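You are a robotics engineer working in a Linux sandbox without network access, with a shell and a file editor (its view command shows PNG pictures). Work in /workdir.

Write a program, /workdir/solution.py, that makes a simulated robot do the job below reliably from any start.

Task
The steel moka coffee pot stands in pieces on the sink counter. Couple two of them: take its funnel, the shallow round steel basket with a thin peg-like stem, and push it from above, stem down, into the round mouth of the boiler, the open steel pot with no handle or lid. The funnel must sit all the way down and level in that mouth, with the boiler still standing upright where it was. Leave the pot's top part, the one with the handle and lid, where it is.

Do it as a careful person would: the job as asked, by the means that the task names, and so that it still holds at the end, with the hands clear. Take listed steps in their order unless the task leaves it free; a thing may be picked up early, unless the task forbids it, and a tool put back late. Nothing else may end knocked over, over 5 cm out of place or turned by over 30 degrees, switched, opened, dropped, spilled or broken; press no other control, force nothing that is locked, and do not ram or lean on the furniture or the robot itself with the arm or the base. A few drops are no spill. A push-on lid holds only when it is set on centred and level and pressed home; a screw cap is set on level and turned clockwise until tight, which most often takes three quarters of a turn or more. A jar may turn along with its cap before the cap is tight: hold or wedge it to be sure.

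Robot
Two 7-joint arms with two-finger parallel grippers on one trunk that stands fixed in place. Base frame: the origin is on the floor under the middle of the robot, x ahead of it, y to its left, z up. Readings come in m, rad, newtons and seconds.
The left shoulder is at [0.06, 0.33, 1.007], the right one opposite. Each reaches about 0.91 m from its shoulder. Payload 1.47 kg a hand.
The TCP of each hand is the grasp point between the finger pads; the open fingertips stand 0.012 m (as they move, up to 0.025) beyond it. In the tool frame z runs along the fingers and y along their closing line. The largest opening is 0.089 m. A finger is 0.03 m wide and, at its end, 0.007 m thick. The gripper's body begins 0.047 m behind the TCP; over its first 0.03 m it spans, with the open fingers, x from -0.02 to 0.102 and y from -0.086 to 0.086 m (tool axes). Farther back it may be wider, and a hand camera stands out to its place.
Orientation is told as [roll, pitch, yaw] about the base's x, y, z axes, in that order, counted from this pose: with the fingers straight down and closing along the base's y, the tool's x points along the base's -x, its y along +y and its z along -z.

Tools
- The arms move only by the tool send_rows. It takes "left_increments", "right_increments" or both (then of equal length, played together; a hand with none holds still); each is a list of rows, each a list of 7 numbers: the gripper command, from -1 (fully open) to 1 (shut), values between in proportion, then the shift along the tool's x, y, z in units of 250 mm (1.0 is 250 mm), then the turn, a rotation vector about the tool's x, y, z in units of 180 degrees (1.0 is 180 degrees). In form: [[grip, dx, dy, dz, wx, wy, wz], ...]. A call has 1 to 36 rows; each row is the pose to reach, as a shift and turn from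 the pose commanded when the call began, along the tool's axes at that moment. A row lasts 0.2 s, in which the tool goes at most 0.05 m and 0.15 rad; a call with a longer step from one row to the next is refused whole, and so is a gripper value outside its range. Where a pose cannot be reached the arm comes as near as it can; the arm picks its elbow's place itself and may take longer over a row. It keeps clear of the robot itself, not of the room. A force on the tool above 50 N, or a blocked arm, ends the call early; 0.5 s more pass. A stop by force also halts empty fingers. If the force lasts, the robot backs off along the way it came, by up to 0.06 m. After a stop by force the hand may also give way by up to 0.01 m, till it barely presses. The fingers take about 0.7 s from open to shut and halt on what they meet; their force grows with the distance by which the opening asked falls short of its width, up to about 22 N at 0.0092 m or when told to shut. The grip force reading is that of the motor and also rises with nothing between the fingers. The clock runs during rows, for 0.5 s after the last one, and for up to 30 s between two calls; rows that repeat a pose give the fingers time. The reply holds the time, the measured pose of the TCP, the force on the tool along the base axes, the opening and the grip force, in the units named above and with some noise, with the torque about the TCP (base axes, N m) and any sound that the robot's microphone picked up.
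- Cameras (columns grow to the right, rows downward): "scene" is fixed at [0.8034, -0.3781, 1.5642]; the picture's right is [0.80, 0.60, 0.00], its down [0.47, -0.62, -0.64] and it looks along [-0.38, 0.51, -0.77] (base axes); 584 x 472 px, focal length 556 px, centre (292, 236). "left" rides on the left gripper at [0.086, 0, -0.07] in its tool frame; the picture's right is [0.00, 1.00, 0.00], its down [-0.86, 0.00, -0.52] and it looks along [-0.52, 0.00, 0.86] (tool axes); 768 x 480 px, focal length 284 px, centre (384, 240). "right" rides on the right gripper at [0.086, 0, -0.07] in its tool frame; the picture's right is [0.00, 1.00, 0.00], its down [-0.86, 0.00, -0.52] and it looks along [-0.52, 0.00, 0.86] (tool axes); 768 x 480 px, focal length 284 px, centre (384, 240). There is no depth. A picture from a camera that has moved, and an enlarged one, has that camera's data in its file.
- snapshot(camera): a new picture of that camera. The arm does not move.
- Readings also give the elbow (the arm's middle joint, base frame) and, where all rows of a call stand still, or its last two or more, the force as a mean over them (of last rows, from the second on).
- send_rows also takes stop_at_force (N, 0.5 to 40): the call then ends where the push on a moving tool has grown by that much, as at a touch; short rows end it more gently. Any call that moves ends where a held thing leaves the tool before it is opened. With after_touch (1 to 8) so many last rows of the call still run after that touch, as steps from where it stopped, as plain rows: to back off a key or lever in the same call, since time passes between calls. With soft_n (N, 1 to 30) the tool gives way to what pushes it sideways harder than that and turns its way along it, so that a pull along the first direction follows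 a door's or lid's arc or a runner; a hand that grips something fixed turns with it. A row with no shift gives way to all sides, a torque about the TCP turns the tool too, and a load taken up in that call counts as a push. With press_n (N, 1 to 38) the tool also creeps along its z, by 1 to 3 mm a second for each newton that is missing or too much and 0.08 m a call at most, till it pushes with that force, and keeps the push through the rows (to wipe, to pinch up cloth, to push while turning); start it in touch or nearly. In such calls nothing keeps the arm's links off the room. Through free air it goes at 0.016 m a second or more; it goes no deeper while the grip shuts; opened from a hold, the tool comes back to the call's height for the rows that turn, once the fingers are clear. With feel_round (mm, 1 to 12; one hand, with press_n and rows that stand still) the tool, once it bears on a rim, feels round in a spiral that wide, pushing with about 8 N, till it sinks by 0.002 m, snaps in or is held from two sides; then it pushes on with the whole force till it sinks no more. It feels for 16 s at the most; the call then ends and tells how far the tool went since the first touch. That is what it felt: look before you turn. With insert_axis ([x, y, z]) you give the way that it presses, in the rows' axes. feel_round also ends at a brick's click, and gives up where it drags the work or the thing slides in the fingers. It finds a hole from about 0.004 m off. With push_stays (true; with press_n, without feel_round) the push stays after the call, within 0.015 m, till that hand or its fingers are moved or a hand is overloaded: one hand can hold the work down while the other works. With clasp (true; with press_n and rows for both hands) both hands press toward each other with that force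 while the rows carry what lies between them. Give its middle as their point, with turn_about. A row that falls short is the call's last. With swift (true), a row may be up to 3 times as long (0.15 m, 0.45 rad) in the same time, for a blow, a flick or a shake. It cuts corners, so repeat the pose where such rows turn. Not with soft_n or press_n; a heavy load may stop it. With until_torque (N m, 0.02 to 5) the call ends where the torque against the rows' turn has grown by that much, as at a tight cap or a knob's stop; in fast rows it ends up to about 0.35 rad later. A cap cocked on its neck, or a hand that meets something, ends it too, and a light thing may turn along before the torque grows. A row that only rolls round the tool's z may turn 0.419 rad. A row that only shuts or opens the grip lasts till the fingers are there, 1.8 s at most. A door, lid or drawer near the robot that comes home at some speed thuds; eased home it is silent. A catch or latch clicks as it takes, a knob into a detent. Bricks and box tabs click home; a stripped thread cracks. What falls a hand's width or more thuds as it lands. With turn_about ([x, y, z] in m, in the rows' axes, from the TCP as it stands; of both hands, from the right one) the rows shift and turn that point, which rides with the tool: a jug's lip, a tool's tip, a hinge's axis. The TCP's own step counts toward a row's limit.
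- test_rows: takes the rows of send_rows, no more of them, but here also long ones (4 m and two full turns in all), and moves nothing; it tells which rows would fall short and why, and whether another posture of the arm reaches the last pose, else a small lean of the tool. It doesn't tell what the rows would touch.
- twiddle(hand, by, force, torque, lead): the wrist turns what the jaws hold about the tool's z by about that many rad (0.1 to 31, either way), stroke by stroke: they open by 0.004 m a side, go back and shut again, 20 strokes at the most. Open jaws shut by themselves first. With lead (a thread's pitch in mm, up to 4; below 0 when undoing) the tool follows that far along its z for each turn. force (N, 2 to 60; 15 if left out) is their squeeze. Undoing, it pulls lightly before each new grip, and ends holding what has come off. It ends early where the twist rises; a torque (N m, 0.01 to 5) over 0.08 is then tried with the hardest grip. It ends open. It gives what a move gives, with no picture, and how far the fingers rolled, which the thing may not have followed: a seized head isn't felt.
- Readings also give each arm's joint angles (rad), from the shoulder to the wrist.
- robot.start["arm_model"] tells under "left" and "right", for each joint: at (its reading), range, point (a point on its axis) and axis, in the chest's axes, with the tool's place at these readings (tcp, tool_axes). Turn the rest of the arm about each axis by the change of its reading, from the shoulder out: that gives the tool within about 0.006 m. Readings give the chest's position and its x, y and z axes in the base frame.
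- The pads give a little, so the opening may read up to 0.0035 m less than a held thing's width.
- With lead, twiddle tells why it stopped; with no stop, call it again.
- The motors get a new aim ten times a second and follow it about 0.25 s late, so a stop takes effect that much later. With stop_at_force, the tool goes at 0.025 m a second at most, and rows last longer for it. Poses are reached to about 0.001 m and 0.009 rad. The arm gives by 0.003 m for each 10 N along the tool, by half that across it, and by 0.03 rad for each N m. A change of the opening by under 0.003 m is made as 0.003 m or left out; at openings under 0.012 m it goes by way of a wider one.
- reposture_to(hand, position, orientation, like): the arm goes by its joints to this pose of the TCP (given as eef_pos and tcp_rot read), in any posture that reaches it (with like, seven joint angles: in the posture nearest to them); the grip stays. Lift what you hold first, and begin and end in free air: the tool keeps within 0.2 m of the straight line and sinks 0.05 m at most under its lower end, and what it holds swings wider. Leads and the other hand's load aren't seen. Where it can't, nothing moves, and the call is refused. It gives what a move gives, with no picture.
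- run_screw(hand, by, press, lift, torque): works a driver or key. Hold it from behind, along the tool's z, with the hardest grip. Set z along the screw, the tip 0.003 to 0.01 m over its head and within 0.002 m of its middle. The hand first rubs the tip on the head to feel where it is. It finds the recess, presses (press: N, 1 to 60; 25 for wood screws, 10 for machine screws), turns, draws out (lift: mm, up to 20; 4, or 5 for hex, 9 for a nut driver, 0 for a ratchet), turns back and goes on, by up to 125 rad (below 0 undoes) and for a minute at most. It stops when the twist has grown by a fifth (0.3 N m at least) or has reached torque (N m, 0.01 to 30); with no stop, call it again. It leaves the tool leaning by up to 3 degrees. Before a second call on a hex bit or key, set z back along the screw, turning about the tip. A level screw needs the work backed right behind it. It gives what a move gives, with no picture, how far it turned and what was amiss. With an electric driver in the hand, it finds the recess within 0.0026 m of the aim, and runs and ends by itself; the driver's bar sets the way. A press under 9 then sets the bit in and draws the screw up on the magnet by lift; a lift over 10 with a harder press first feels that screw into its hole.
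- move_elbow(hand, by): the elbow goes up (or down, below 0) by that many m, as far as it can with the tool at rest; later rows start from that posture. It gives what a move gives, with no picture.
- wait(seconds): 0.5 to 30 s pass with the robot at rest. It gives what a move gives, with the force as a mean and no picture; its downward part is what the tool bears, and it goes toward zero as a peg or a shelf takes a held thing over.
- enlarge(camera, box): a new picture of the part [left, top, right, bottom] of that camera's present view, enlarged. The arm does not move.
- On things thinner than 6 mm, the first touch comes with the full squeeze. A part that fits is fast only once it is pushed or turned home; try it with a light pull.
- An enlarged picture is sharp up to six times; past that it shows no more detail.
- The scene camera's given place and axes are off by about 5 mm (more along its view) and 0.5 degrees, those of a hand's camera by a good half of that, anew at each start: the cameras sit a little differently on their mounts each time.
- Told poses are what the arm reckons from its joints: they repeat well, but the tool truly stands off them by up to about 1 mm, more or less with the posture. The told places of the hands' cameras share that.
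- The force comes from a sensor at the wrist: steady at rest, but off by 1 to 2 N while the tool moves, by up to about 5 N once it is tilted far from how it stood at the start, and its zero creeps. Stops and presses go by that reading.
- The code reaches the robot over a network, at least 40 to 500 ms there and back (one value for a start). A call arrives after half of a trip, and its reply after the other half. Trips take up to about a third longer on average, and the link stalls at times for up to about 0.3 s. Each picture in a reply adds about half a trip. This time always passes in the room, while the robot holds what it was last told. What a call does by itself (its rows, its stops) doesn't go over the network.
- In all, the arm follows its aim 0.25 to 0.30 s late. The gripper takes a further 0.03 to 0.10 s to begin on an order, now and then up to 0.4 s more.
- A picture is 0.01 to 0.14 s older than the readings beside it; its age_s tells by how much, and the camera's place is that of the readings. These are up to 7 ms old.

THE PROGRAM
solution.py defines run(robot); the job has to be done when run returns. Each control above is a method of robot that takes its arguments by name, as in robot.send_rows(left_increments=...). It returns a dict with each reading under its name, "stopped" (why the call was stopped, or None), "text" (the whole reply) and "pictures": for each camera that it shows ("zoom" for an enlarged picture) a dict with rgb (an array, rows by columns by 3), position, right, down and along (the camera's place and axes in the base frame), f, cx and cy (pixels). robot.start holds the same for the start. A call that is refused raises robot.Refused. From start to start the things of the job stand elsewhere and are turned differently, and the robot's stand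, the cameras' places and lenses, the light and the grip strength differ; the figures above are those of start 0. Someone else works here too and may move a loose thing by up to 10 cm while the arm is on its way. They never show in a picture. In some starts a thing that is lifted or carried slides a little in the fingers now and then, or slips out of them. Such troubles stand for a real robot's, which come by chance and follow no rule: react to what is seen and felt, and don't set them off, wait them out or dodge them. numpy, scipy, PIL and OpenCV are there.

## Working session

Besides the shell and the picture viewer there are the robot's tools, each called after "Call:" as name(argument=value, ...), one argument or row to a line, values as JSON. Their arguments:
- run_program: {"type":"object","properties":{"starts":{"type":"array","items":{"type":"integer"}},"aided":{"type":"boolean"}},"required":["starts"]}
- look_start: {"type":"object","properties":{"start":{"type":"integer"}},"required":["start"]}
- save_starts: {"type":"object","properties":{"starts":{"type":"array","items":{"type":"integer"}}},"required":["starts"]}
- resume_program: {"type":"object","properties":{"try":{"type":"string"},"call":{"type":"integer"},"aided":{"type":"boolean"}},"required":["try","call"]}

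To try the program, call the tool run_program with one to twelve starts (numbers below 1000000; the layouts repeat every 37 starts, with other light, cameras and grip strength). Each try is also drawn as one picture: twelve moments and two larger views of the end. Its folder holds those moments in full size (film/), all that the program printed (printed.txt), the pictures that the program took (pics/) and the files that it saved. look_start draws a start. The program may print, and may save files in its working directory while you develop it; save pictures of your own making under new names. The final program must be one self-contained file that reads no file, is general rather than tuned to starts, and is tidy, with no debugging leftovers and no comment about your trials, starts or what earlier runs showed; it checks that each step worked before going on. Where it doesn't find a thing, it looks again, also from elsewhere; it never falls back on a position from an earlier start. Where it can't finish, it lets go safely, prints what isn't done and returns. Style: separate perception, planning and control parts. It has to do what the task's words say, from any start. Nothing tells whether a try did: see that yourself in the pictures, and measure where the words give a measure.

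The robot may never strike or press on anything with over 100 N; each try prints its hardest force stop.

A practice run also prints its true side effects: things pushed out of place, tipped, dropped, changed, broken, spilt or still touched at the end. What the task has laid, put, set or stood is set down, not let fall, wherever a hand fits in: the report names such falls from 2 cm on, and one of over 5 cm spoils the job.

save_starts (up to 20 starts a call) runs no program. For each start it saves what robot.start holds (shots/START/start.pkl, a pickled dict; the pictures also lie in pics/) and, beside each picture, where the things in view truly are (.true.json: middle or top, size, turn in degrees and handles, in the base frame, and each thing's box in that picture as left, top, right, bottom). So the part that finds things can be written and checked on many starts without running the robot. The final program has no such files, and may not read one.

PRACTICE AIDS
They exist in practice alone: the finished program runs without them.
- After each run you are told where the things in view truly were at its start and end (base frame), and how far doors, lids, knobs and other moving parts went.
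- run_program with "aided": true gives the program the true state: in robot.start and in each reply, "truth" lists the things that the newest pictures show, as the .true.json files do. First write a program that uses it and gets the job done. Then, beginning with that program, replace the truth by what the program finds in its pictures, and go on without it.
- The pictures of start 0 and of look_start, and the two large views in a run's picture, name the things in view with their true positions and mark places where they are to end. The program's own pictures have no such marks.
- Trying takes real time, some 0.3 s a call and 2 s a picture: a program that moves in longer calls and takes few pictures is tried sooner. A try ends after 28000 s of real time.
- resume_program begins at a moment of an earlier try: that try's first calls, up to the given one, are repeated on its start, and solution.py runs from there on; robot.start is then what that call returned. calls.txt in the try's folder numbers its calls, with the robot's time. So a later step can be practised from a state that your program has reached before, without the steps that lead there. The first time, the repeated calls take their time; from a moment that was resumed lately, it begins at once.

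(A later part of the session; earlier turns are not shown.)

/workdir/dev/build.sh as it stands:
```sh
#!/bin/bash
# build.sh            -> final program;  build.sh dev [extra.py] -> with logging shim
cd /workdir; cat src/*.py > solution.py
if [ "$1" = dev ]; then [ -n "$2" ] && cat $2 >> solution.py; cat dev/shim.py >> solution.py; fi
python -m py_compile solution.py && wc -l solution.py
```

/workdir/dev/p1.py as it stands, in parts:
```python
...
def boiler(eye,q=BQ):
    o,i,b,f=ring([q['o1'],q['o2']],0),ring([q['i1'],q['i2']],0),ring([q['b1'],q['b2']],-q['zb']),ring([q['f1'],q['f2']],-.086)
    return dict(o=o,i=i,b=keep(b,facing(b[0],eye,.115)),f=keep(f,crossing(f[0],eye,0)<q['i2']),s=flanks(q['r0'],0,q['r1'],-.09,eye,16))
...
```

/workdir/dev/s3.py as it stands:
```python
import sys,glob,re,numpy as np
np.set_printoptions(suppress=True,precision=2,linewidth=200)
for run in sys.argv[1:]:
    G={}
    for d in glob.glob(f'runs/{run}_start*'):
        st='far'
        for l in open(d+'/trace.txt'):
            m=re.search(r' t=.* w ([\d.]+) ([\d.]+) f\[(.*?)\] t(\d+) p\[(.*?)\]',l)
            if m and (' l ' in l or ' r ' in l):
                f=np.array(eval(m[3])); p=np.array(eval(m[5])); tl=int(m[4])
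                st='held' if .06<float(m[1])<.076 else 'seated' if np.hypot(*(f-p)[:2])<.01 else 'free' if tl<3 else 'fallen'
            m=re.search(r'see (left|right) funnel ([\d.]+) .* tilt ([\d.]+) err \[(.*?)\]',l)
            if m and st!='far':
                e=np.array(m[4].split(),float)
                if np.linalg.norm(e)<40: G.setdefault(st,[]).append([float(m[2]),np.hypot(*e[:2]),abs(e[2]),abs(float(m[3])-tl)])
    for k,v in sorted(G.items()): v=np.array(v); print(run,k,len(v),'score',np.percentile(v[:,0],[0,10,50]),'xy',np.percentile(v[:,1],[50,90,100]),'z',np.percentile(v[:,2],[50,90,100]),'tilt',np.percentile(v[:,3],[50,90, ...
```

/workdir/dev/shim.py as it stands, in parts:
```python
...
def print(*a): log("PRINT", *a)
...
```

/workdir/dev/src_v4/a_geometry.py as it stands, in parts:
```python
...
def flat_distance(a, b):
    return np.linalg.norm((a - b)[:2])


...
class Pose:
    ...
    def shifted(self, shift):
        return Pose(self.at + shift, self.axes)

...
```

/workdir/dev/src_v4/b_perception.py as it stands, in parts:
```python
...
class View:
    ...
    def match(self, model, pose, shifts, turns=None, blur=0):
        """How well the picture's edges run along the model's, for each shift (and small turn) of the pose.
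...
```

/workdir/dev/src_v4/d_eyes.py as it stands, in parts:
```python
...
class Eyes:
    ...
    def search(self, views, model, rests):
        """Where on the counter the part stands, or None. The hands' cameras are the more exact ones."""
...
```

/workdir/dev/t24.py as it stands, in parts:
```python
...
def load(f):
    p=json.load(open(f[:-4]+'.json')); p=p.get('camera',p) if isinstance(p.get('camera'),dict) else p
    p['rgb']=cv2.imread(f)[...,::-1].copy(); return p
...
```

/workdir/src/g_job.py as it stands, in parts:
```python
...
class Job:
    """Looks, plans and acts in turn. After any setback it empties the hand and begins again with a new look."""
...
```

```bash
cd /workdir && cat src/d_eyes.py src/f_control.py; cat dev/x6.py; cat dev/s2.py; ls shots | head -50
```

```text
CLEAR_SCORE, SURE_SCORE, FAIR_SCORE = 0.6, 0.5, 0.4
WORKSPACE = ((0.2, -0.6), (1.1, 0.7))
UPRIGHT_FUNNEL = [resting_funnel(COUNTER_HEIGHT * UP, 0, 0)]
UPRIGHT_BOILER = [Pose((COUNTER_HEIGHT + BOILER_HEIGHT) * UP, turn("z", share * BOILER.period))
                  for share in np.arange(3) / 3]


def score_map(view, model, rest, xs, ys, tile=32):
    """The match of a resting pose at each place of a grid, allowing for the camera's error."""
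    scores = np.zeros((len(xs), len(ys)), np.float32)
    for i in range(0, len(xs), tile):
        for j in range(0, len(ys), tile):
            places = grid(xs[i:i + tile], ys[j:j + tile], [0.0])
            middle = places.mean(axis=0)
            if view.shows(rest.at + middle, margin=-40):
                patch = scores[i:i + tile, j:j + tile]
                patch[:] = view.match(model, rest.shifted(middle), places - middle, blur=1).reshape(patch.shape)
    return ndimage.maximum_filter(scores, 5 if view.camera in HANDS else 9)


def likely_poses(views, model, rests, corners, count):
    """The resting poses between two corners that the views support best together, each at a place of its own."""
    xs, ys = (np.arange(corners[0][i], corners[1][i], 0.003) for i in range(2))
    totals = np.array([sum(score_map(view, model, rest, xs, ys) for view in views) for rest in rests])
    poses = []
    for _ in range(count):
        peak = np.argwhere(totals == totals.max())
        which, (i, j) = peak[0, 0], np.round(np.median(peak[:, 1:], axis=0)).astype(int)
        poses.append(rests[which].shifted(np.array([xs[i], ys[j], 0])))
        totals[:, max(i - 8, 0):i + 9, max(j - 8, 0):j + 9] = 0
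    return poses


def find_sink(views):
    """The middle of the sink at the height of the counter, or None."""
    guess = likely_poses(views, SINK, [Pose(COUNTER_HEIGHT * UP, np.eye(3))], WORKSPACE, count=1)[0]
    nearest = min(views, key=lambda view: np.linalg.norm(view.eye - guess.at))
    seen = sweep(nearest, SINK, guess, 0.012)
    return seen.pose.at if seen.score > SURE_SCORE else None


def fit_fallen_funnel(views, corners):
    """The funnel, standing or lying on the level area between two corners, as one camera saw it from several places."""
    ways = [(0, 0), (0, np.pi)] + [(heading, tilt) for heading in circle(36) for tilt in (LYING_TILT, BALANCED_TILT)]
    rests = [resting_funnel(corners[0][2] * UP, *way) for way in ways]
    poses = [pose for rest in rests for pose in likely_poses(views, FUNNEL, [rest], corners, count=2)]
    for grain, count in ((0.003, 40), (0.0015, 12), (0.0007, 1)):
        sightings = best_of([polish(views, FUNNEL, pose, grain, True, True) for pose in poses], count)
        poses = [seen.pose for seen in sightings]
    return sightings[0]


class Eyes:
    """Takes the pictures and finds the parts in them."""

    def __init__(self, robot):
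        self.robot = robot
        self.errors = {hand: mount_error(robot.start, hand) for hand in HANDS} | {"scene": np.zeros(3)}

    def look(self, camera):
        return View(camera, self.robot.snapshot(camera=camera)["pictures"][camera], self.errors[camera])

    def close_up(self, view, point):
        """The view itself if the point is near, else an enlargement round that point."""
        scale = view.pixels_per_metre(point)
        if scale > 1500:
            return view
        half = 0.08 * scale * np.array([[-1], [1]])
        box = np.clip(view.project(point) + half, 0, view.size).astype(int).ravel().tolist()
        picture = self.robot.enlarge(camera=view.camera, box=box)["pictures"]["zoom"]
        return View(view.camera, picture, self.errors[view.camera])

    def track(self, view, model, guesses, reach, rise=0.0, tilts=False):
        """Fits a part near the guesses in a camera's present view."""
        if not view.shows(guesses[0].at, margin=5):
            return Sighting(guesses[0], 0.0)
        return fit(self.close_up(view, guesses[0].at), model, guesses, reach, rise, tilts)

    def search(self, views, model, rests):
        """Where on the counter the part stands, or None. The hands' cameras are the more exact ones."""
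        for guess in likely_poses(views, model, rests, WORKSPACE, count=4):
            sightings = {view.camera: self.track(view, model, [guess], 0.02, 0.004) for view in views}
            sure = {camera: seen for camera, seen in sightings.items() if seen.score > SURE_SCORE}
            if sure:
                return best_of([seen for camera, seen in sure.items() if camera in HANDS] or sure.values(), 1)[0].pose
        return None


class Watch:
    """Tells from cameras that stand still whether the boiler stays in its place while the hand hides it."""

    def __init__(self, eyes, cameras, boiler):
        self.eyes = eyes
        sightings = {camera: eyes.track(eyes.look(camera), BOILER, [boiler], 0.02, 0.008) for camera in cameras}
        self.first = {camera: seen for camera, seen in sightings.items() if seen.score > FAIR_SCORE}

    def sees_no_change(self):
        for camera, first in self.first.items():
            seen = self.eyes.track(self.eyes.look(camera), BOILER, [first.pose], 0.012)
            if seen.score > 0.3 * first.score and flat_distance(seen.pose.at, first.pose.at) < 0.002:
                return True
        return not self.first


# ----------------------------------------------------------------------------------------------------
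# Control: rows for the arms
# ----------------------------------------------------------------------------------------------------

OPEN, SHUT = -1.0, 1.0
MOST_ROWS = 36


class Setback(Exception):
    """A step did not work; the job may go on after a new look."""


class Arms:
    """Moves the hands and keeps their newest readings."""

    def __init__(self, robot):
        self.robot = robot
        self.readings = dict(robot.start)
        self.grips = dict.fromkeys(HANDS, OPEN)

    def pose(self, hand):
        return tool_pose(self.readings, hand)

    def width(self, hand):
        return self.readings[hand + "_gripper_width"]

    def wrist_angle(self, hand):
        return self.readings[hand + "_joint angles"][6]

    def holds_something(self, hand):
        """Lets fingers that are told to shut come to rest, and tells whether something is between them."""
        if self.grips[hand] == OPEN:
            return False
        self.grip(hand, SHUT)
        return self.width(hand) > 0.005

    def rows(self, tracks, first=0):
        """One call's rows for lists of poses, from the given row on; a hand stays where its list ends."""
        numbers = range(first, min(first + MOST_ROWS, max(map(len, tracks.values()))))
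        rows = {}
        for hand, track in tracks.items():
            steps = [self.pose(hand).inverse() @ track[min(number, len(track) - 1)] for number in numbers]
            rows[hand + "_increments"] = [[self.grips[hand], *(step.at / 0.25).tolist(),
                                           *(Rotation.from_matrix(step.axes).as_rotvec() / np.pi).tolist()]
                                          for step in steps]
        return rows

    def can_follow(self, paths):
        return "fall short" not in self.robot.test_rows(**self.rows(paths))["text"]

    def send(self, paths, step=0.04, **options):
        """Leads each hand through its list of poses. Returns why the move was stopped, or None."""
        tracks = {hand: list(steps_along([self.pose(hand), *path], step)) for hand, path in paths.items()}
        for first in range(0, max(map(len, tracks.values())), MOST_ROWS):
            self.readings.update(self.robot.send_rows(**self.rows(tracks, first), **options))
            if self.readings["stopped"]:
                break
        return self.readings["stopped"]

    def move_both(self, paths, step=0.04):
        stopped = self.send(paths, step)
        if stopped:
            raise Setback(f"a move was stopped: {stopped}")
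        for hand, path in paths.items():
            self.check_arrival(hand, path[-1])

    def check_arrival(self, hand, aim):
        if np.linalg.norm(self.pose(hand).at - aim.at) > 0.008 or self.pose(hand).angle_to(aim) > 0.1:
            raise Setback(f"the {hand} hand fell short of its aim")

    def move(self, hand, *path, step=0.04):
        self.move_both({hand: path}, step)

    def creep(self, hand, *path):
        """Moves slowly, and stops at anything in the way. Tells whether the way was free."""
        return not self.send({hand: path}, 0.005, stop_at_force=4)

    def touch(self, hand, depth, force):
        """Lowers the hand by `depth` at most, until it pushes with `force`. Tells whether it was stopped."""
        return bool(self.send({hand: [self.pose(hand).shifted(-depth * UP)]}, 0.002, stop_at_force=force))

    def grip(self, hand, command):
        self.grips[hand] = command
        self.send({hand: [self.pose(hand)]})

SAVE = True
_insert = Job.insert
def _drop(self, *a):
    Job.insert = _insert
    arms = self.arms; s = arms.robot.start
    rng = np.random.default_rng(int(abs(s["left_eef_pos"][0] * 1e4 + s["right_eef_pos"][2] * 1e6)))
    t = self.tool; at = t.at * [1, 1, 0]; u = rng.random()
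    if self.hand == "left" and u < 0.4: at = (self.room.sink + [rng.uniform(-.09, .05), rng.uniform(-.14, -.0), 0]) * [1, 1, 0]
    elif u > .75: at = (at + self.room.boiler.at * [1, 1, 0]) / 2
    arms.send({self.hand: [t.shifted(at - t.at * [1, 1, 0]), Pose(at + (0.95 + (rng.uniform(0.01, .1) if u < .75 else .1)) * UP, Rotation.from_rotvec(rng.normal(0, .15, 3)).as_matrix() @ t.axes)]})
    arms.grip(self.hand, OPEN); arms.robot.wait(seconds=2)
    raise Setback("INJECTED DROP")
Job.insert = _drop
import sys,glob,re
for d in sorted(glob.glob(f'runs/{sys.argv[1]}_start*'),key=lambda d:int(d.split('start')[1])):
    L=open(d+'/trace.txt').read().split('\n'); out=[]; F=[]
    for l in L:
        if l.startswith('FALLEN'): F.append(l.split()[1]+('*' if int(l.split()[-1])<15 else ''))
        elif l.startswith('PLAN'):
            m=re.match(r'PLAN (.)\w+ (\w+) w ([\d.]+) alpha (\S+) head (\S+) lean (\S+) slant (\S+) tests (\d+) at \[(.*?)\].* t(\d+)',l)
            kind='direct' if m[2]=='direct' else {'0.069':'basket','0.025':'pinch'}.get(m[3],'stem')
            out.append(f"{'/'.join(F)} {m[1]}-{kind} a{m[4]} h{m[5]} l{m[6]} s{m[7]}{' n'+m[8] if m[8]!='1' else ''} @{','.join(m[9].split())} t{m[10]}".strip()); F=[]
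        elif l.startswith(('PRINT','Traceback')) or 'Error' in l:
            if 'sits all' in l: continue
            out.append('/'.join(F)+' '+('INJ' if 'INJECTED' in l else 'SLIP' if 'left the tool' in l else '!'+l[6:140].replace('Looking again, as ',''))); F=[]
        elif l.startswith('END'):
            m=re.match(r'END f\[(.*?)\] t(\d+) p\[(.*?)\] t(\d+)',l)
            if m: f,p=eval(m[1]),eval(m[3]); dx=((f[0]-p[0])**2+(f[1]-p[1])**2)**.5; out.append(('OK' if dx<.005 and f[2]-p[2]<.0035 and int(m[2])<=3 else 'FAIL '+m[1])+f' t{m[2]} dz{(f[2]-p[2])*1e3:.0f} dx{dx*1e3:.0f}')
    print(d[9:],[l.split()[1] for l in L if ' t=' in l][-1],' |'.join(out))
0
1
10
11
12
13
14
15
16
17
18
19
2
20
21
22
23
24
25
26
27
28
29
3
30
31
32
33
34
35
36
4
5
6
7
8
9
```

```bash
cd /workdir && ls shots/0 shots/0/pics 2>/dev/null; python - <<'E'
import json,glob,collections,numpy as np
D=collections.defaultdict(dict)
for s in range(37):
    for f in glob.glob(f'shots/{s}/**/*.true.json',recursive=True):
        j=json.load(open(f))
        L=j if isinstance(j,list) else j.get('things',j)
        if s==0 and 'scene' in f: print(json.dumps(j)[:1500])
        for t in (L if isinstance(L,list) else L.values()):
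            D[s][t.get('name')]=t
print(collections.Counter(n for s in D for n in D[s]))
E
```

```text
shots/0:
pics
start.pkl

shots/0/pics:
000_left.json
000_left.png
000_left.true.json
000_right.json
000_right.png
000_right.true.json
000_scene.json
000_scene.png
000_scene.true.json
{"time_s": 0.0, "things": [{"name": "moka funnel", "centre": [0.673, 0.134, 0.893], "size": [0.072, 0.072, 0.086], "yaw": -71.0, "tilt": 0, "foot_top_z": [0.85, 0.936], "box": [409, 234, 463, 290]}, {"name": "moka pot", "top": [0.673, -0.131, 0.854], "size": [0.078, 0.078], "yaw": -10.0}, {"name": "moka pot", "centre": [0.673, -0.131, 0.895], "size": [0.109, 0.109, 0.09], "yaw": -10.0, "tilt": 0, "foot_top_z": [0.85, 0.94], "box": [285, 358, 371, 462]}]}
Counter({'moka funnel': 37, 'moka pot': 34, 'sponge': 27, 'moka lid': 23, 'moka top': 13, 'kettle lid': 10, 'electric kettle': 4, 'kettle base': 3, 'blue cloth': 3, 'sink tap': 3, 'kettle switch': 3, 'kettle base cord': 1, 'immersion heater': 1, 'front right burner knob': 1})
```

```bash
cd /workdir && python - <<'E'
import json,glob,collections,numpy as np
for s in range(37):
    d={}
    for f in glob.glob(f'shots/{s}/pics/*.true.json'):
        for t in json.load(open(f))['things']:
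            if 'centre' in t: d[t['name']]=np.array(t['centre'])
    ref=d.get('sponge')
    if ref is None: continue
    print(s, {k:np.round(v[:2]-ref[:2],3).tolist() for k,v in d.items() if k in('moka lid','moka top','electric kettle','sink tap','moka pot','moka funnel','kettle lid')})
E
```

```text
2 {'moka funnel': [0.096, 0.56], 'moka pot': [0.133, 0.257], 'moka lid': [0.169, 0.079]}
3 {'moka funnel': [0.146, 0.516], 'moka pot': [0.083, 0.357], 'moka lid': [0.169, 0.079], 'moka top': [0.194, 0.079], 'kettle lid': [0.303, 0.301]}
6 {'moka funnel': [0.202, 0.5], 'moka pot': [0.074, 0.259]}
7 {'moka funnel': [0.158, 0.563], 'moka pot': [0.083, 0.369], 'moka lid': [0.169, 0.079], 'moka top': [0.194, 0.079]}
9 {'moka funnel': [0.088, 0.58], 'moka pot': [0.094, 0.335], 'moka lid': [0.169, 0.079]}
10 {'moka funnel': [0.115, 0.556], 'moka pot': [0.107, 0.219], 'moka lid': [0.169, 0.079]}
11 {'moka funnel': [0.311, 0.554], 'moka pot': [0.101, 0.444], 'kettle lid': [0.303, 0.301], 'moka lid': [0.169, 0.079], 'electric kettle': [0.308, 0.274], 'moka top': [0.194, 0.079], 'sink tap': [0.322, 0.839]}
12 {'moka funnel': [0.084, 0.532], 'moka pot': [0.098, 0.226], 'moka lid': [0.169, 0.079]}
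13 {'moka funnel': [0.19, 0.569], 'moka pot': [0.104, 0.306], 'moka lid': [0.169, 0.079]}
14 {'moka funnel': [0.306, 0.553], 'moka pot': [0.12, 0.291], 'moka lid': [0.169, 0.079], 'kettle lid': [0.303, 0.301], 'electric kettle': [0.308, 0.274], 'moka top': [0.194, 0.079], 'sink tap': [0.322, 0.839]}
15 {'moka funnel': [0.258, 0.495], 'moka pot': [0.098, 0.455], 'moka lid': [0.169, 0.079], 'kettle lid': [0.303, 0.301]}
16 {'moka funnel': [0.057, 0.528], 'moka pot': [0.075, 0.367], 'moka lid': [0.169, 0.079], 'moka top': [0.194, 0.079]}
17 {'moka funnel': [0.195, 0.464], 'moka pot': [0.102, 0.278]}
18 {'moka funnel': [0.185, 0.522], 'moka pot': [0.08, 0.221], 'moka lid': [0.169, 0.079]}
19 {'moka funnel': [0.079, 0.448]}
20 {'moka funnel': [0.037, 0.495], 'moka pot': [0.131, 0.231], 'moka lid': [0.169, 0.079]}
21 {'moka funnel': [0.319, 0.581], 'moka pot': [0.086, 0.263], 'moka lid': [0.169, 0.079], 'moka top': [0.194, 0.079], 'kettle lid': [0.303, 0.301]}
23 {'moka funnel': [0.061, 0.431], 'moka pot': [0.101, 0.262]}
24 {'moka funnel': [0.068, 0.511], 'moka pot': [0.106, 0.328], 'moka lid': [0.169, 0.079]}
25 {'moka funnel': [0.203, 0.49], 'moka lid': [0.169, 0.079], 'moka pot': [0.116, 0.345], 'moka top': [0.194, 0.079], 'kettle lid': [0.303, 0.301]}
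26 {'moka funnel': [0.077, 0.567], 'moka pot': [0.077, 0.374]}
29 {'moka funnel': [0.206, 0.537], 'moka pot': [0.098, 0.369], 'moka lid': [0.169, 0.079], 'moka top': [0.194, 0.079], 'kettle lid': [0.303, 0.301], 'electric kettle': [0.308, 0.274]}
31 {'moka funnel': [0.196, 0.496], 'moka pot': [0.108, 0.29], 'moka lid': [0.169, 0.079], 'moka top': [0.194, 0.079]}
32 {'moka funnel': [0.27, 0.525], 'moka pot': [0.074, 0.247], 'moka lid': [0.169, 0.079], 'moka top': [0.194, 0.079]}
34 {'moka funnel': [0.127, 0.617], 'moka pot': [0.117, 0.229]}
35 {'moka funnel': [0.139, 0.59], 'moka pot': [0.076, 0.437], 'moka lid': [0.169, 0.079], 'moka top': [0.194, 0.079], 'kettle lid': [0.303, 0.301]}
36 {'moka funnel': [0.121, 0.447], 'moka pot': [0.128, 0.313], 'moka lid': [0.169, 0.079], 'moka top': [0.194, 0.079]}
```

```bash
cd /workdir && cat > dev/x11.py <<'E'

SAVE = True
_survey = Job.survey
def _moved(self, untouched):
    Job.survey = _survey
    f = _survey(self, untouched)
    s = self.arms.robot.start
    rng = np.random.default_rng(int(abs(s["left_eef_pos"][0] * 1e4 + s["right_eef_pos"][2] * 1e6)))
    for _ in range(200):
        a, r = rng.uniform(0, 2 * np.pi), rng.uniform(0.025, 0.1)
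        g = f.shifted(r * np.array([np.cos(a), np.sin(a), 0]))
        rel = g.at - self.room.sink
        if flat_distance(g.at, self.room.boiler.at) > 0.12 and -0.15 < rel[0] < 0.15 and rel[1] < -0.19:
            print("INJECTED offset", np.round(g.at - f.at, 3))
            return g
    return f
Job.survey = _moved
E
cat dev/shim.py | head -80; dev/build.sh dev dev/x11.py
```

```text
# ---- dev shim ----
import pickle, builtins, traceback
np.set_printoptions(suppress=True, precision=4, linewidth=200)
_trace = open('trace.txt', 'w')
def log(*a): builtins.print(*a, file=_trace, flush=True)
def print(*a): log("PRINT", *a)
TRUTH = {}; LOG = []; SAVE = globals().get('SAVE', False)
def _truth(r):
    for x in r.get('truth') or []:
        if 'centre' in x and x['name'] in ('moka funnel', 'moka pot'): TRUTH[x['name'][5]] = x
def _t(k):
    x = TRUTH.get(k)
    return f"{k}{x['centre']} t{x['tilt']}" if x else ''
class Spy:
    def __init__(s, robot): s.r = robot; s.start = robot.start; s.Refused = robot.Refused; s.n = 0; _truth(robot.start)
    def __getattr__(s, name):
        def call(**kw):
            r = getattr(s.r, name)(**kw); _truth(r); s.n += 1
            if name in ('send_rows', 'reposture_to'):
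                for h in HANDS:
                    if h + '_increments' in kw or kw.get('hand') == h:
                        log(s.n, f"t={r['clock']:.1f}", h[0], len(kw.get(h + '_increments', [])), np.array(r[h + '_eef_pos']), 'F', r[h + '_force'], 'w', r[h + '_gripper_width'], r[h + '_gripper_force'], _t('f'), _t('p'), (r['stopped'] or '')[:90], 'REACH' if 'out of reach' in r['text'] else '', *[l for l in r['text'].split('\n') if 'sound' in l.lower()][:1])
            elif SAVE and r.get('pictures'):
                LOG.append((s.n, kw.get('camera'), {k: dict(p, rgb=cv2.imencode('.png', p['rgb'])[1]) for k, p in r['pictures'].items()}, dict(TRUTH)))
            return r
        return call
_track = Eyes.track
def _tr(self, view, model, guesses, *a, **k):
    s = _track(self, view, model, guesses, *a, **k); camera = view.camera; x = TRUTH.get('f' if model is FUNNEL else 'p')
    e = ((s.pose.at - s.pose.z * (.043 if model is FUNNEL else .045) - x['centre']) * 1e3).round(1) if x else ''
    log('   ', self.robot.n, 'see', camera, model.name, round(s.score, 2), s.pose.at, 'tilt', round(np.degrees(angle_between(s.pose.z, UP)), 1), 'err', e)
    return s
Eyes.track = _tr
_fff = fit_fallen_funnel
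def fit_fallen_funnel(views, corners):
    s = _fff(views, corners); log('FALLEN', round(s.score, 2), s.pose.at, 'tilt', round(np.degrees(s.pose.tilt)), 'err', int(1e3 * np.linalg.norm(s.pose.at - .043 * s.pose.z - TRUTH['f']['centre']))); return s
_choose = Job.choose_plan
def _ch(self, funnel):
    n = self.arms.robot.n; P = _choose(self, funnel); h = P.grasp.held
    log('PLAN', P.hand, 'direct' if P.way.seat else 'regrasp', 'w', P.grasp.width, 'alpha', int(np.degrees(np.arctan2(h.z[0], -h.z[2]))), 'head', int(np.degrees(np.arctan2(P.pick.axes[0, 1], -P.pick.axes[1, 1]))), 'lean', int(np.degrees(np.arcsin(P.pick.axes[2, 0]))), 'slant', int(np.degrees(np.arcsin(P.pick.axes[2, 1]))), 'tests', self.arms.robot.n - n, 'at', (funnel.at - self.room.sink + [.643, .343, .85]).round(2), _t('f'))
    return P
Job.choose_plan = _ch
_run = run
def run(robot):
    try: _run(Spy(robot))
    except Exception: log(traceback.format_exc()); raise
    finally:
        log('END', _t('f'), _t('p'))
        if SAVE: pickle.dump(LOG, open('log.pkl', 'wb'))
1153 solution.py
```

Call:
run_program(
  starts=[159,162,169,173,180,183],
  aided=true,
)

```text
start 159: the program ran to its end; ended at 116 s after 76 calls; force stops 0; side effects: none; picture: runs/034_start159/film.png
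truly, at the start (base frame, m): moka funnel middle [0.692, 0.075, 0.893], turned 57.0 degrees; moka pot middle [0.482, -0.035, 0.895], turned 11.0 degrees; kettle lid middle [0.684, -0.178, 1.065], turned to -0.0 degrees (shut 0.0, open 82.0); moka lid middle [0.55, -0.4, 0.976], turned to -0.0 degrees (shut 0.0, open 100.0); electric kettle middle [0.689, -0.205, 0.966], turned -80.0 degrees; sink tap middle [0.703, 0.36, 1.053], turned to 0.0 degrees (shut 0.0, open 120.0); moka top middle [0.575, -0.4, 0.909], turned 0.0 degrees; kettle base middle [0.682, -0.174, 0.862], turned -80.0 degrees; blue cloth middle [0.68, -0.175, 0.851], its own corners [[0.577, -0.275, 0.851], [0.774, -0.28, 0.851], [0.78, -0.082, 0.853], [0.583, -0.076, 0.851]], 100% lying open; sponge middle [0.381, -0.479, 0.87]
truly, at the end (base frame, m): moka funnel middle [0.481, -0.037, 0.897], turned 38.0 degrees; moka lid middle [0.55, -0.4, 0.976], turned to -0.0 degrees (shut 0.0, open 100.0); kettle lid middle [0.684, -0.178, 1.065], turned to -0.0 degrees (shut 0.0, open 82.0); sink tap middle [0.703, 0.36, 1.053], turned to 0.0 degrees (shut 0.0, open 120.0); moka top middle [0.575, -0.4, 0.909], turned 0.0 degrees; electric kettle middle [0.689, -0.205, 0.966], turned -80.0 degrees; moka pot middle [0.482, -0.035, 0.895], turned 11.0 degrees; sponge middle [0.381, -0.479, 0.87]; kettle switch middle [0.702, -0.277, 0.889], turned to 0.0 degrees (shut 0.0, open 14.0); kettle base middle [0.682, -0.174, 0.862], turned -80.0 degrees; blue cloth middle [0.68, -0.175, 0.851], its own corners [[0.577, -0.275, 0.851], [0.774, -0.28, 0.851], [0.78, -0.082, 0.853], [0.583, -0.076, 0.851]], 100% lying open
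truly, parts that move: kettle lid turns from 0 (shut) to 82 (open) degrees: -0 at the start, -0 to -0 on the way, -0 at the end; moka lid turns from 0 (shut) to 100 (open) degrees: -0 at the start, -0 to -0 on the way, -0 at the end; sink tap turns from 0 (shut) to 120 (open) degrees: 0 at the start, 0 to 0 on the way, 0 at the end; kettle switch turns from 0 (shut) to 14 (open) degrees: 0 at the start, 0 to 0 on the way, 0 at the end

start 162: the program ran to its end; ended at 117 s after 76 calls; force stops 0; side effects: none; picture: runs/034_start162/film.png
truly, at the start (base frame, m): moka funnel middle [0.637, 0.124, 0.893], turned 153.0 degrees; moka pot top [0.451, -0.138, 0.854], turned -82.0 degrees; kettle lid middle [0.634, -0.128, 1.065], turned to -0.0 degrees (shut 0.0, open 82.0); moka pot middle [0.451, -0.138, 0.895], turned -82.0 degrees; moka lid middle [0.5, -0.35, 0.976], turned to -0.0 degrees (shut 0.0, open 100.0); electric kettle middle [0.639, -0.155, 0.966], turned -80.0 degrees; moka top middle [0.525, -0.35, 0.909], turned 0.0 degrees; kettle base middle [0.632, -0.124, 0.862], turned -80.0 degrees; kettle switch middle [0.652, -0.227, 0.889], turned to 0.0 degrees (shut 0.0, open 14.0); blue cloth middle [0.63, -0.125, 0.851], its own corners [[0.527, -0.225, 0.851], [0.724, -0.23, 0.851], [0.73, -0.032, 0.853], [0.533, -0.026, 0.851]], 100% lying open; sponge middle [0.331, -0.429, 0.87]
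truly, at the end (base frame, m): moka funnel middle [0.451, -0.138, 0.897], turned 131.0 degrees; moka lid middle [0.5, -0.35, 0.976], turned to -0.0 degrees (shut 0.0, open 100.0); kettle lid middle [0.634, -0.128, 1.065], turned to -0.0 degrees (shut 0.0, open 82.0); moka top middle [0.525, -0.35, 0.909], turned 0.0 degrees; moka pot middle [0.451, -0.138, 0.895], turned -82.0 degrees; electric kettle middle [0.639, -0.155, 0.966], turned -80.0 degrees; sponge middle [0.331, -0.429, 0.87]; kettle switch middle [0.652, -0.227, 0.889], turned to 0.0 degrees (shut 0.0, open 14.0); kettle base plug middle [0.738, -0.41, 1.0], turned -90.0 degrees; kettle base middle [0.632, -0.124, 0.862], turned -80.0 degrees; blue cloth middle [0.63, -0.125, 0.851], its own corners [[0.527, -0.225, 0.851], [0.724, -0.23, 0.851], [0.73, -0.032, 0.853], [0.533, -0.026, 0.851]], 100% lying open; immersion heater middle [0.498, -0.53, 0.867], turned 180.0 degrees; kettle base cord middle [0.709, -0.338, 0.876]
truly, parts that move: kettle lid turns from 0 (shut) to 82 (open) degrees: -0 at the start, -0 to -0 on the way, -0 at the end; moka lid turns from 0 (shut) to 100 (open) degrees: -0 at the start, -0 to -0 on the way, -0 at the end; kettle switch turns from 0 (shut) to 14 (open) degrees: 0 at the start, 0 to 0 on the way, 0 at the end; sink tap turns from 0 (shut) to 120 (open) degrees: 0 at the start, 0 to 0 on the way, 0 at the end

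start 169: the program ran to its end; ended at 131 s after 76 calls; force stops 0; side effects: none; picture: runs/034_start169/film.png
truly, at the start (base frame, m): moka funnel middle [0.85, 0.102, 0.893], turned -89.0 degrees; moka pot middle [0.617, -0.216, 0.895], turned 22.0 degrees; burner cap middle [0.535, 0.95, 0.877], turned -90.0 degrees; copper kettle lid middle [0.75, 0.945, 1.027], turned 30.0 degrees; front right burner knob middle [0.396, 0.885, 0.785], turned to 0.0 degrees (shut 0.0, open 160.0); copper kettle middle [0.737, 0.937, 1.001], turned 30.0 degrees; right pan support middle [0.647, 0.953, 0.877], turned -90.0 degrees; sponge middle [0.531, -0.479, 0.87]
truly, at the end (base frame, m): moka funnel middle [0.619, -0.217, 0.897], turned -110.0 degrees; moka pot middle [0.617, -0.216, 0.895], turned 22.0 degrees; moka lid middle [0.7, -0.4, 0.976], turned to -0.0 degrees (shut 0.0, open 100.0); sponge middle [0.531, -0.479, 0.87]; moka top middle [0.725, -0.4, 0.909], turned 0.0 degrees; kettle lid middle [0.834, -0.178, 1.065], turned to -0.0 degrees (shut 0.0, open 82.0)
truly, parts that move: front right burner knob turns from 0 (shut) to 160 (open) degrees: 0 at the start, 0 to 0 on the way, 0 at the end; moka lid turns from 0 (shut) to 100 (open) degrees: -0 at the start, -0 to -0 on the way, -0 at the end; kettle lid turns from 0 (shut) to 82 (open) degrees: -0 at the start, -0 to -0 on the way, -0 at the end; kettle switch turns from 0 (shut) to 14 (open) degrees: 0 at the start, 0 to 0 on the way, 0 at the end; sink tap turns from 0 (shut) to 120 (open) degrees: 0 at the start, 0 to 0 on the way, 0 at the end

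start 173: the program ran to its end; ended at 109 s after 76 calls; force stops 0; side effects: none; picture: runs/034_start173/film.png
truly, at the start (base frame, m): moka funnel middle [0.734, 0.011, 0.893], turned -85.0 degrees; moka pot middle [0.647, -0.134, 0.895], turned -13.0 degrees; moka lid middle [0.7, -0.4, 0.976], turned to -0.0 degrees (shut 0.0, open 100.0); sponge middle [0.531, -0.479, 0.87]; moka top middle [0.725, -0.4, 0.909], turned 0.0 degrees; kettle lid middle [0.834, -0.178, 1.065], turned to -0.0 degrees (shut 0.0, open 82.0); electric kettle middle [0.839, -0.205, 0.966], turned -80.0 degrees
truly, at the end (base frame, m): moka funnel middle [0.65, -0.132, 0.897], turned -108.0 degrees; moka lid middle [0.7, -0.4, 0.976], turned to -0.0 degrees (shut 0.0, open 100.0); moka pot middle [0.647, -0.134, 0.895], turned -13.0 degrees; sponge middle [0.531, -0.479, 0.87]; moka top middle [0.725, -0.4, 0.909], turned 0.0 degrees; kettle lid middle [0.834, -0.178, 1.065], turned to -0.0 degrees (shut 0.0, open 82.0)
truly, parts that move: moka lid turns from 0 (shut) to 100 (open) degrees: -0 at the start, -0 to -0 on the way, -0 at the end; kettle lid turns from 0 (shut) to 82 (open) degrees: -0 at the start, -0 to -0 on the way, -0 at the end; kettle switch turns from 0 (shut) to 14 (open) degrees: 0 at the start, 0 to 0 on the way, 0 at the end; sink tap turns from 0 (shut) to 120 (open) degrees: 0 at the start, 0 to 0 on the way, 0 at the end

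start 180: the program ran to its end; ended at 118 s after 78 calls; force stops 0; side effects: none; picture: runs/034_start180/film.png
truly, at the start (base frame, m): moka funnel middle [0.851, 0.096, 0.893], turned -114.0 degrees; moka pot top [0.654, -0.182, 0.856], turned 91.0 degrees; moka pot middle [0.655, -0.182, 0.897], turned 91.0 degrees; sponge middle [0.581, -0.429, 0.87]; moka lid middle [0.75, -0.35, 0.976], turned to -0.0 degrees (shut 0.0, open 100.0); moka top middle [0.775, -0.35, 0.909], turned 0.0 degrees
truly, at the end (base frame, m): moka funnel middle [0.662, -0.185, 0.899], turned -153.0 degrees; moka pot middle [0.656, -0.183, 0.897], turned 91.0 degrees; sponge middle [0.581, -0.429, 0.87]; moka lid middle [0.75, -0.35, 0.976], turned to -0.0 degrees (shut 0.0, open 100.0)
truly, parts that move: moka lid turns from 0 (shut) to 100 (open) degrees: -0 at the start, -0 to -0 on the way, -0 at the end; kettle lid turns from 0 (shut) to 82 (open) degrees: -0 at the start, -0 to -0 on the way, -0 at the end; kettle switch turns from 0 (shut) to 14 (open) degrees: 0 at the start, 0 to 0 on the way, 0 at the end; sink tap turns from 0 (shut) to 120 (open) degrees: 0 at the start, 0 to 0 on the way, 0 at the end

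start 183: the program ran to its end; ended at 117 s after 76 calls; force stops 0; side effects: none; picture: runs/034_start183/film.png
truly, at the start (base frame, m): moka funnel middle [0.77, 0.211, 0.893], turned 15.0 degrees; sponge middle [0.631, -0.379, 0.87]; moka pot middle [0.707, 0.058, 0.895], turned -137.0 degrees
truly, at the end (base frame, m): moka funnel middle [0.706, 0.057, 0.897], turned 1.0 degrees; sponge middle [0.631, -0.379, 0.87]; moka lid middle [0.8, -0.3, 0.976], turned to -0.0 degrees (shut 0.0, open 100.0)
truly, parts that move: moka lid turns from 0 (shut) to 100 (open) degrees: -0 at the start, -0 to -0 on the way, -0 at the end; kettle lid turns from 0 (shut) to 82 (open) degrees: -0 at the start, -0 to -0 on the way, -0 at the end; kettle switch turns from 0 (shut) to 14 (open) degrees: 0 at the start, 0 to 0 on the way, 0 at the end; sink tap turns from 0 (shut) to 120 (open) degrees: 0 at the start, 0 to 0 on the way, 0 at the end
```

```bash
cd /workdir && python dev/s2.py 034; python dev/s3.py 034 2>&1 | tail -8; tail -22 runs/034_start180/trace.txt | cut -c1-230
```

```text
start159 t=115.9  INJ |l-direct a35 h-15 l35 s0 @0.75,0.13,0.94 t0 | !the funnel is not where it was expected. |0.78* l-direct a35 h-24 l35 s0 @0.79,0.08,0.94 t0 |OK t0 dz2 dx2
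start162 t=117.1  INJ |l-direct a35 h-15 l35 s0 @0.71,0.1,0.94 t0 | !the funnel is not where it was expected. |0.73* l-direct a35 h-27 l34 s0 @0.78,0.07,0.94 t0 |OK t0 dz2 dx0
start169 t=130.7  INJ |l-direct a35 h-15 l35 s0 @0.76,0.09,0.94 t0 | !the funnel is not where it was expected. |0.81* l-direct a40 h-15 l40 s1 @0.8,0.1,0.94 t0 |OK t0 dz2 dx2
start173 t=108.7  INJ |r-direct a35 h29 l35 s0 @0.66,-0.03,0.93 t0 | !the funnel is not where it was expected. |0.82* l-direct a35 h-20 l34 s0 @0.68,0.01,0.94 t0 |OK t0 dz2 dx4
start180 t=117.7  INJ |l-direct a35 h-15 l35 s0 @0.7,-0.02,0.94 t0 | !the funnel is not where it was expected. |0.72* l-direct a45 h-19 l44 s0 @0.75,0.05,0.94 t0 |FAIL 0.662, -0.185, 0.899 t3 dz2 dx6
start183 t=117.2  INJ |l-direct a35 h-15 l35 s0 @0.7,0.1,0.93 t0 | !the funnel is not where it was expected. |0.79* l-direct a35 h-5 l34 s0 @0.62,0.11,0.94 t0 |OK t0 dz2 dx1
034 free 25 score [0.14 0.79 0.89] xy [ 0.82  3.41 34.7 ] z [ 1.2  2.7 15.1] tilt [0.   0.56 1.2 ]
034 held 25 score [0.58 0.7  0.79] xy [0.58 0.88 1.44] z [0.6  1.16 1.8 ] tilt [0.4  0.86 1.  ]
034 seated 12 score [0.76 0.79 0.83] xy [0.92 1.92 2.05] z [1.1  1.59 1.7 ] tilt [0.8  1.38 1.8 ]
    62 see left funnel 0.87 [ 0.653  -0.1782  0.9691] tilt 7.5 err [-0.4  0.5 -1.5]
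63 t=93.1 l 3 [ 0.6642 -0.1877  0.9722] F [-0.9, -0.6, 0.3] w 0.0663 27.4 f[0.658, -0.182, 0.927] t0 p[0.655, -0.182, 0.897] t2  
    64 see left funnel 0.83 [ 0.6573 -0.1821  0.9691] tilt 0.1 err [-0.7 -0.2 -0.9]
65 t=95.8 l 9 [ 0.6643 -0.1876  0.9648] F [-1.2, -0.2, 0.9] w 0.0663 26.9 f[0.658, -0.182, 0.92] t0 p[0.656, -0.183, 0.897] t2 stopped in row 7 (left hand): the force on the tool changed by as much as was asked; the c 
66 t=96.7 l 1 [ 0.664  -0.1881  0.9659] F [-1.1, -0.7, 0.2] w 0.0663 27.4 f[0.658, -0.183, 0.921] t0 p[0.656, -0.183, 0.897] t2  
    67 see left funnel 0.84 [ 0.6574 -0.1824  0.9628] tilt 0.1 err [-0.6  0.6 -1.2]
68 t=98.4 l 1 [ 0.6642 -0.1879  0.9661] F [-1.0, -0.7, 0.5] w 0.0887 0.1 f[0.662, -0.184, 0.899] t2 p[0.656, -0.183, 0.897] t2  
69 t=99.9 l 4 [ 0.6572 -0.1819  1.0166] F [-0.4, -0.7, 0.1] w 0.0887 0.1 f[0.662, -0.184, 0.899] t2 p[0.656, -0.183, 0.897] t2  
    70 see left boiler 0.93 [ 0.6568 -0.183   0.9405] tilt 0.0 err [ 0.8  0.  -1.5]
    70 see left funnel 0.87 [ 0.661  -0.1834  0.9405] tilt 2.4 err [-0.3 -1.1 -1.5]
71 t=102.0 l 1 [ 0.6573 -0.182   1.0168] F [-0.6, -0.5, 0.7] w 0.0 20.6 f[0.662, -0.184, 0.899] t2 p[0.656, -0.183, 0.897] t2  
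72 t=103.3 l 3 [ 0.6592 -0.1811  0.9889] F [-1.1, -0.9, 0.6] w 0.0 20.5 f[0.662, -0.184, 0.899] t2 p[0.656, -0.183, 0.897] t2  
73 t=109.3 l 28 [ 0.659  -0.1823  0.9457] F [-0.8, -0.8, 1.5] w 0.0 21.7 f[0.662, -0.185, 0.899] t2 p[0.656, -0.183, 0.897] t2 stopped in row 26 (left hand): the force on the tool changed by as much as was asked; the  
74 t=110.8 l 4 [ 0.6594 -0.182   1.0097] F [-0.6, -0.8, 0.7] w 0.0 19.9 f[0.662, -0.185, 0.899] t3 p[0.656, -0.183, 0.897] t2  
75 t=112.3 l 1 [ 0.6593 -0.1819  1.0089] F [-0.9, -0.6, 0.5] w 0.0887 0.0 f[0.662, -0.185, 0.899] t3 p[0.656, -0.183, 0.897] t2  
76 t=113.4 l 2 [ 0.6571 -0.1826  1.0154] F [-0.9, -0.8, 0.5] w 0.0887 0.2 f[0.662, -0.185, 0.899] t3 p[0.656, -0.183, 0.897] t2  
    77 see left boiler 0.93 [ 0.6568 -0.1827  0.9402] tilt 0.0 err [ 0.8  0.3 -1.8]
    77 see left funnel 0.86 [ 0.661  -0.183   0.9402] tilt 2.8 err [-0.3 -0.  -1.7]
PRINT The funnel sits all the way down and level in the boiler.
78 t=117.7 l 14 [0.4206 0.2496 1.1808] F [-1.1, -0.6, 0.4] w 0.0887 0.2 f[0.662, -0.185, 0.899] t3 p[0.656, -0.183, 0.897] t2  
78 t=117.7 r 14 [ 0.4202 -0.2501  1.1799] F [-0.7, -1.2, 0.0] w 0.0887 0.0 f[0.662, -0.185, 0.899] t3 p[0.656, -0.183, 0.897] t2  
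END f[0.662, -0.185, 0.899] t3 p[0.656, -0.183, 0.897] t2
```

```bash
cd /workdir && python - <<'E'
import glob,re,numpy as np
rows=[]
for d in sorted(glob.glob('runs/0[123]*_start*')):
    try: L=open(d+'/trace.txt').read().split('\n')
    except: continue
    if int(d[5:8])<17 or int(d[5:8])==30: continue
    e=[l for l in L if l.startswith('END')]
    if not e: continue
    m=re.match(r'END f\[(.*?)\] t(\d+) p\[(.*?)\] t(\d+)',e[0])
    if not m: continue
    f,p=np.array(eval(m[1])),np.array(eval(m[3]))
    if np.hypot(*(f-p)[:2])>.02: continue
    s=[l for l in L if ' see ' in l and 'funnel' in l]
    seen=re.search(r'tilt ([\d.]+)',s[-1])[1] if s else ''
    rows.append((d[5:],((f-p)*1e3).round().astype(int).tolist(),int(m[2]),int(m[4]),seen))
for r in rows: print(*r)
print(len(rows))
E
```

```text
020_start127 [-2, -1, 2] 0 0 0.8
023_start130 [1, 0, 2] 0 0 0.5
023_start132 [0, -1, 2] 0 0 0.9
023_start138 [1, 1, 2] 0 0 0.9
023_start141 [-1, 2, 2] 0 0 1.2
024_start131 [0, -1, 2] 0 0 0.3
024_start137 [0, -1, 2] 0 0 1.0
024_start142 [3, 1, 2] 1 0 0.1
024_start143 [3, 1, 2] 2 0 0.7
024_start144 [3, 0, 2] 0 0 0.9
024_start146 [0, -2, 2] 0 0 0.5
028_start147 [0, -1, 2] 0 0 1.4
028_start148 [0, 0, 2] 0 0 0.6
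028_start149 [2, 1, 2] 0 0 3.8
028_start150 [0, 1, 2] 0 0 2.7
029_start151 [1, -3, 2] 0 0 0.6
029_start152 [0, -1, 2] 0 0 0.9
029_start153 [1, -2, 2] 0 0 0.9
029_start154 [6, -2, 2] 2 2 2.7
029_start155 [-2, -1, 2] 0 0 1.3
029_start156 [0, -1, 2] 0 0 0.8
029_start157 [3, -3, 2] 3 0 2.6
029_start158 [1, 1, 2] 0 0 0.5
034_start159 [-1, -2, 2] 0 0 1.2
034_start162 [0, 0, 2] 0 0 0.5
034_start169 [2, -1, 2] 0 0 1.8
034_start173 [3, 2, 2] 0 0 0.8
034_start180 [6, -2, 2] 3 2 2.8
034_start183 [-1, -1, 2] 0 0 0.9
29
```

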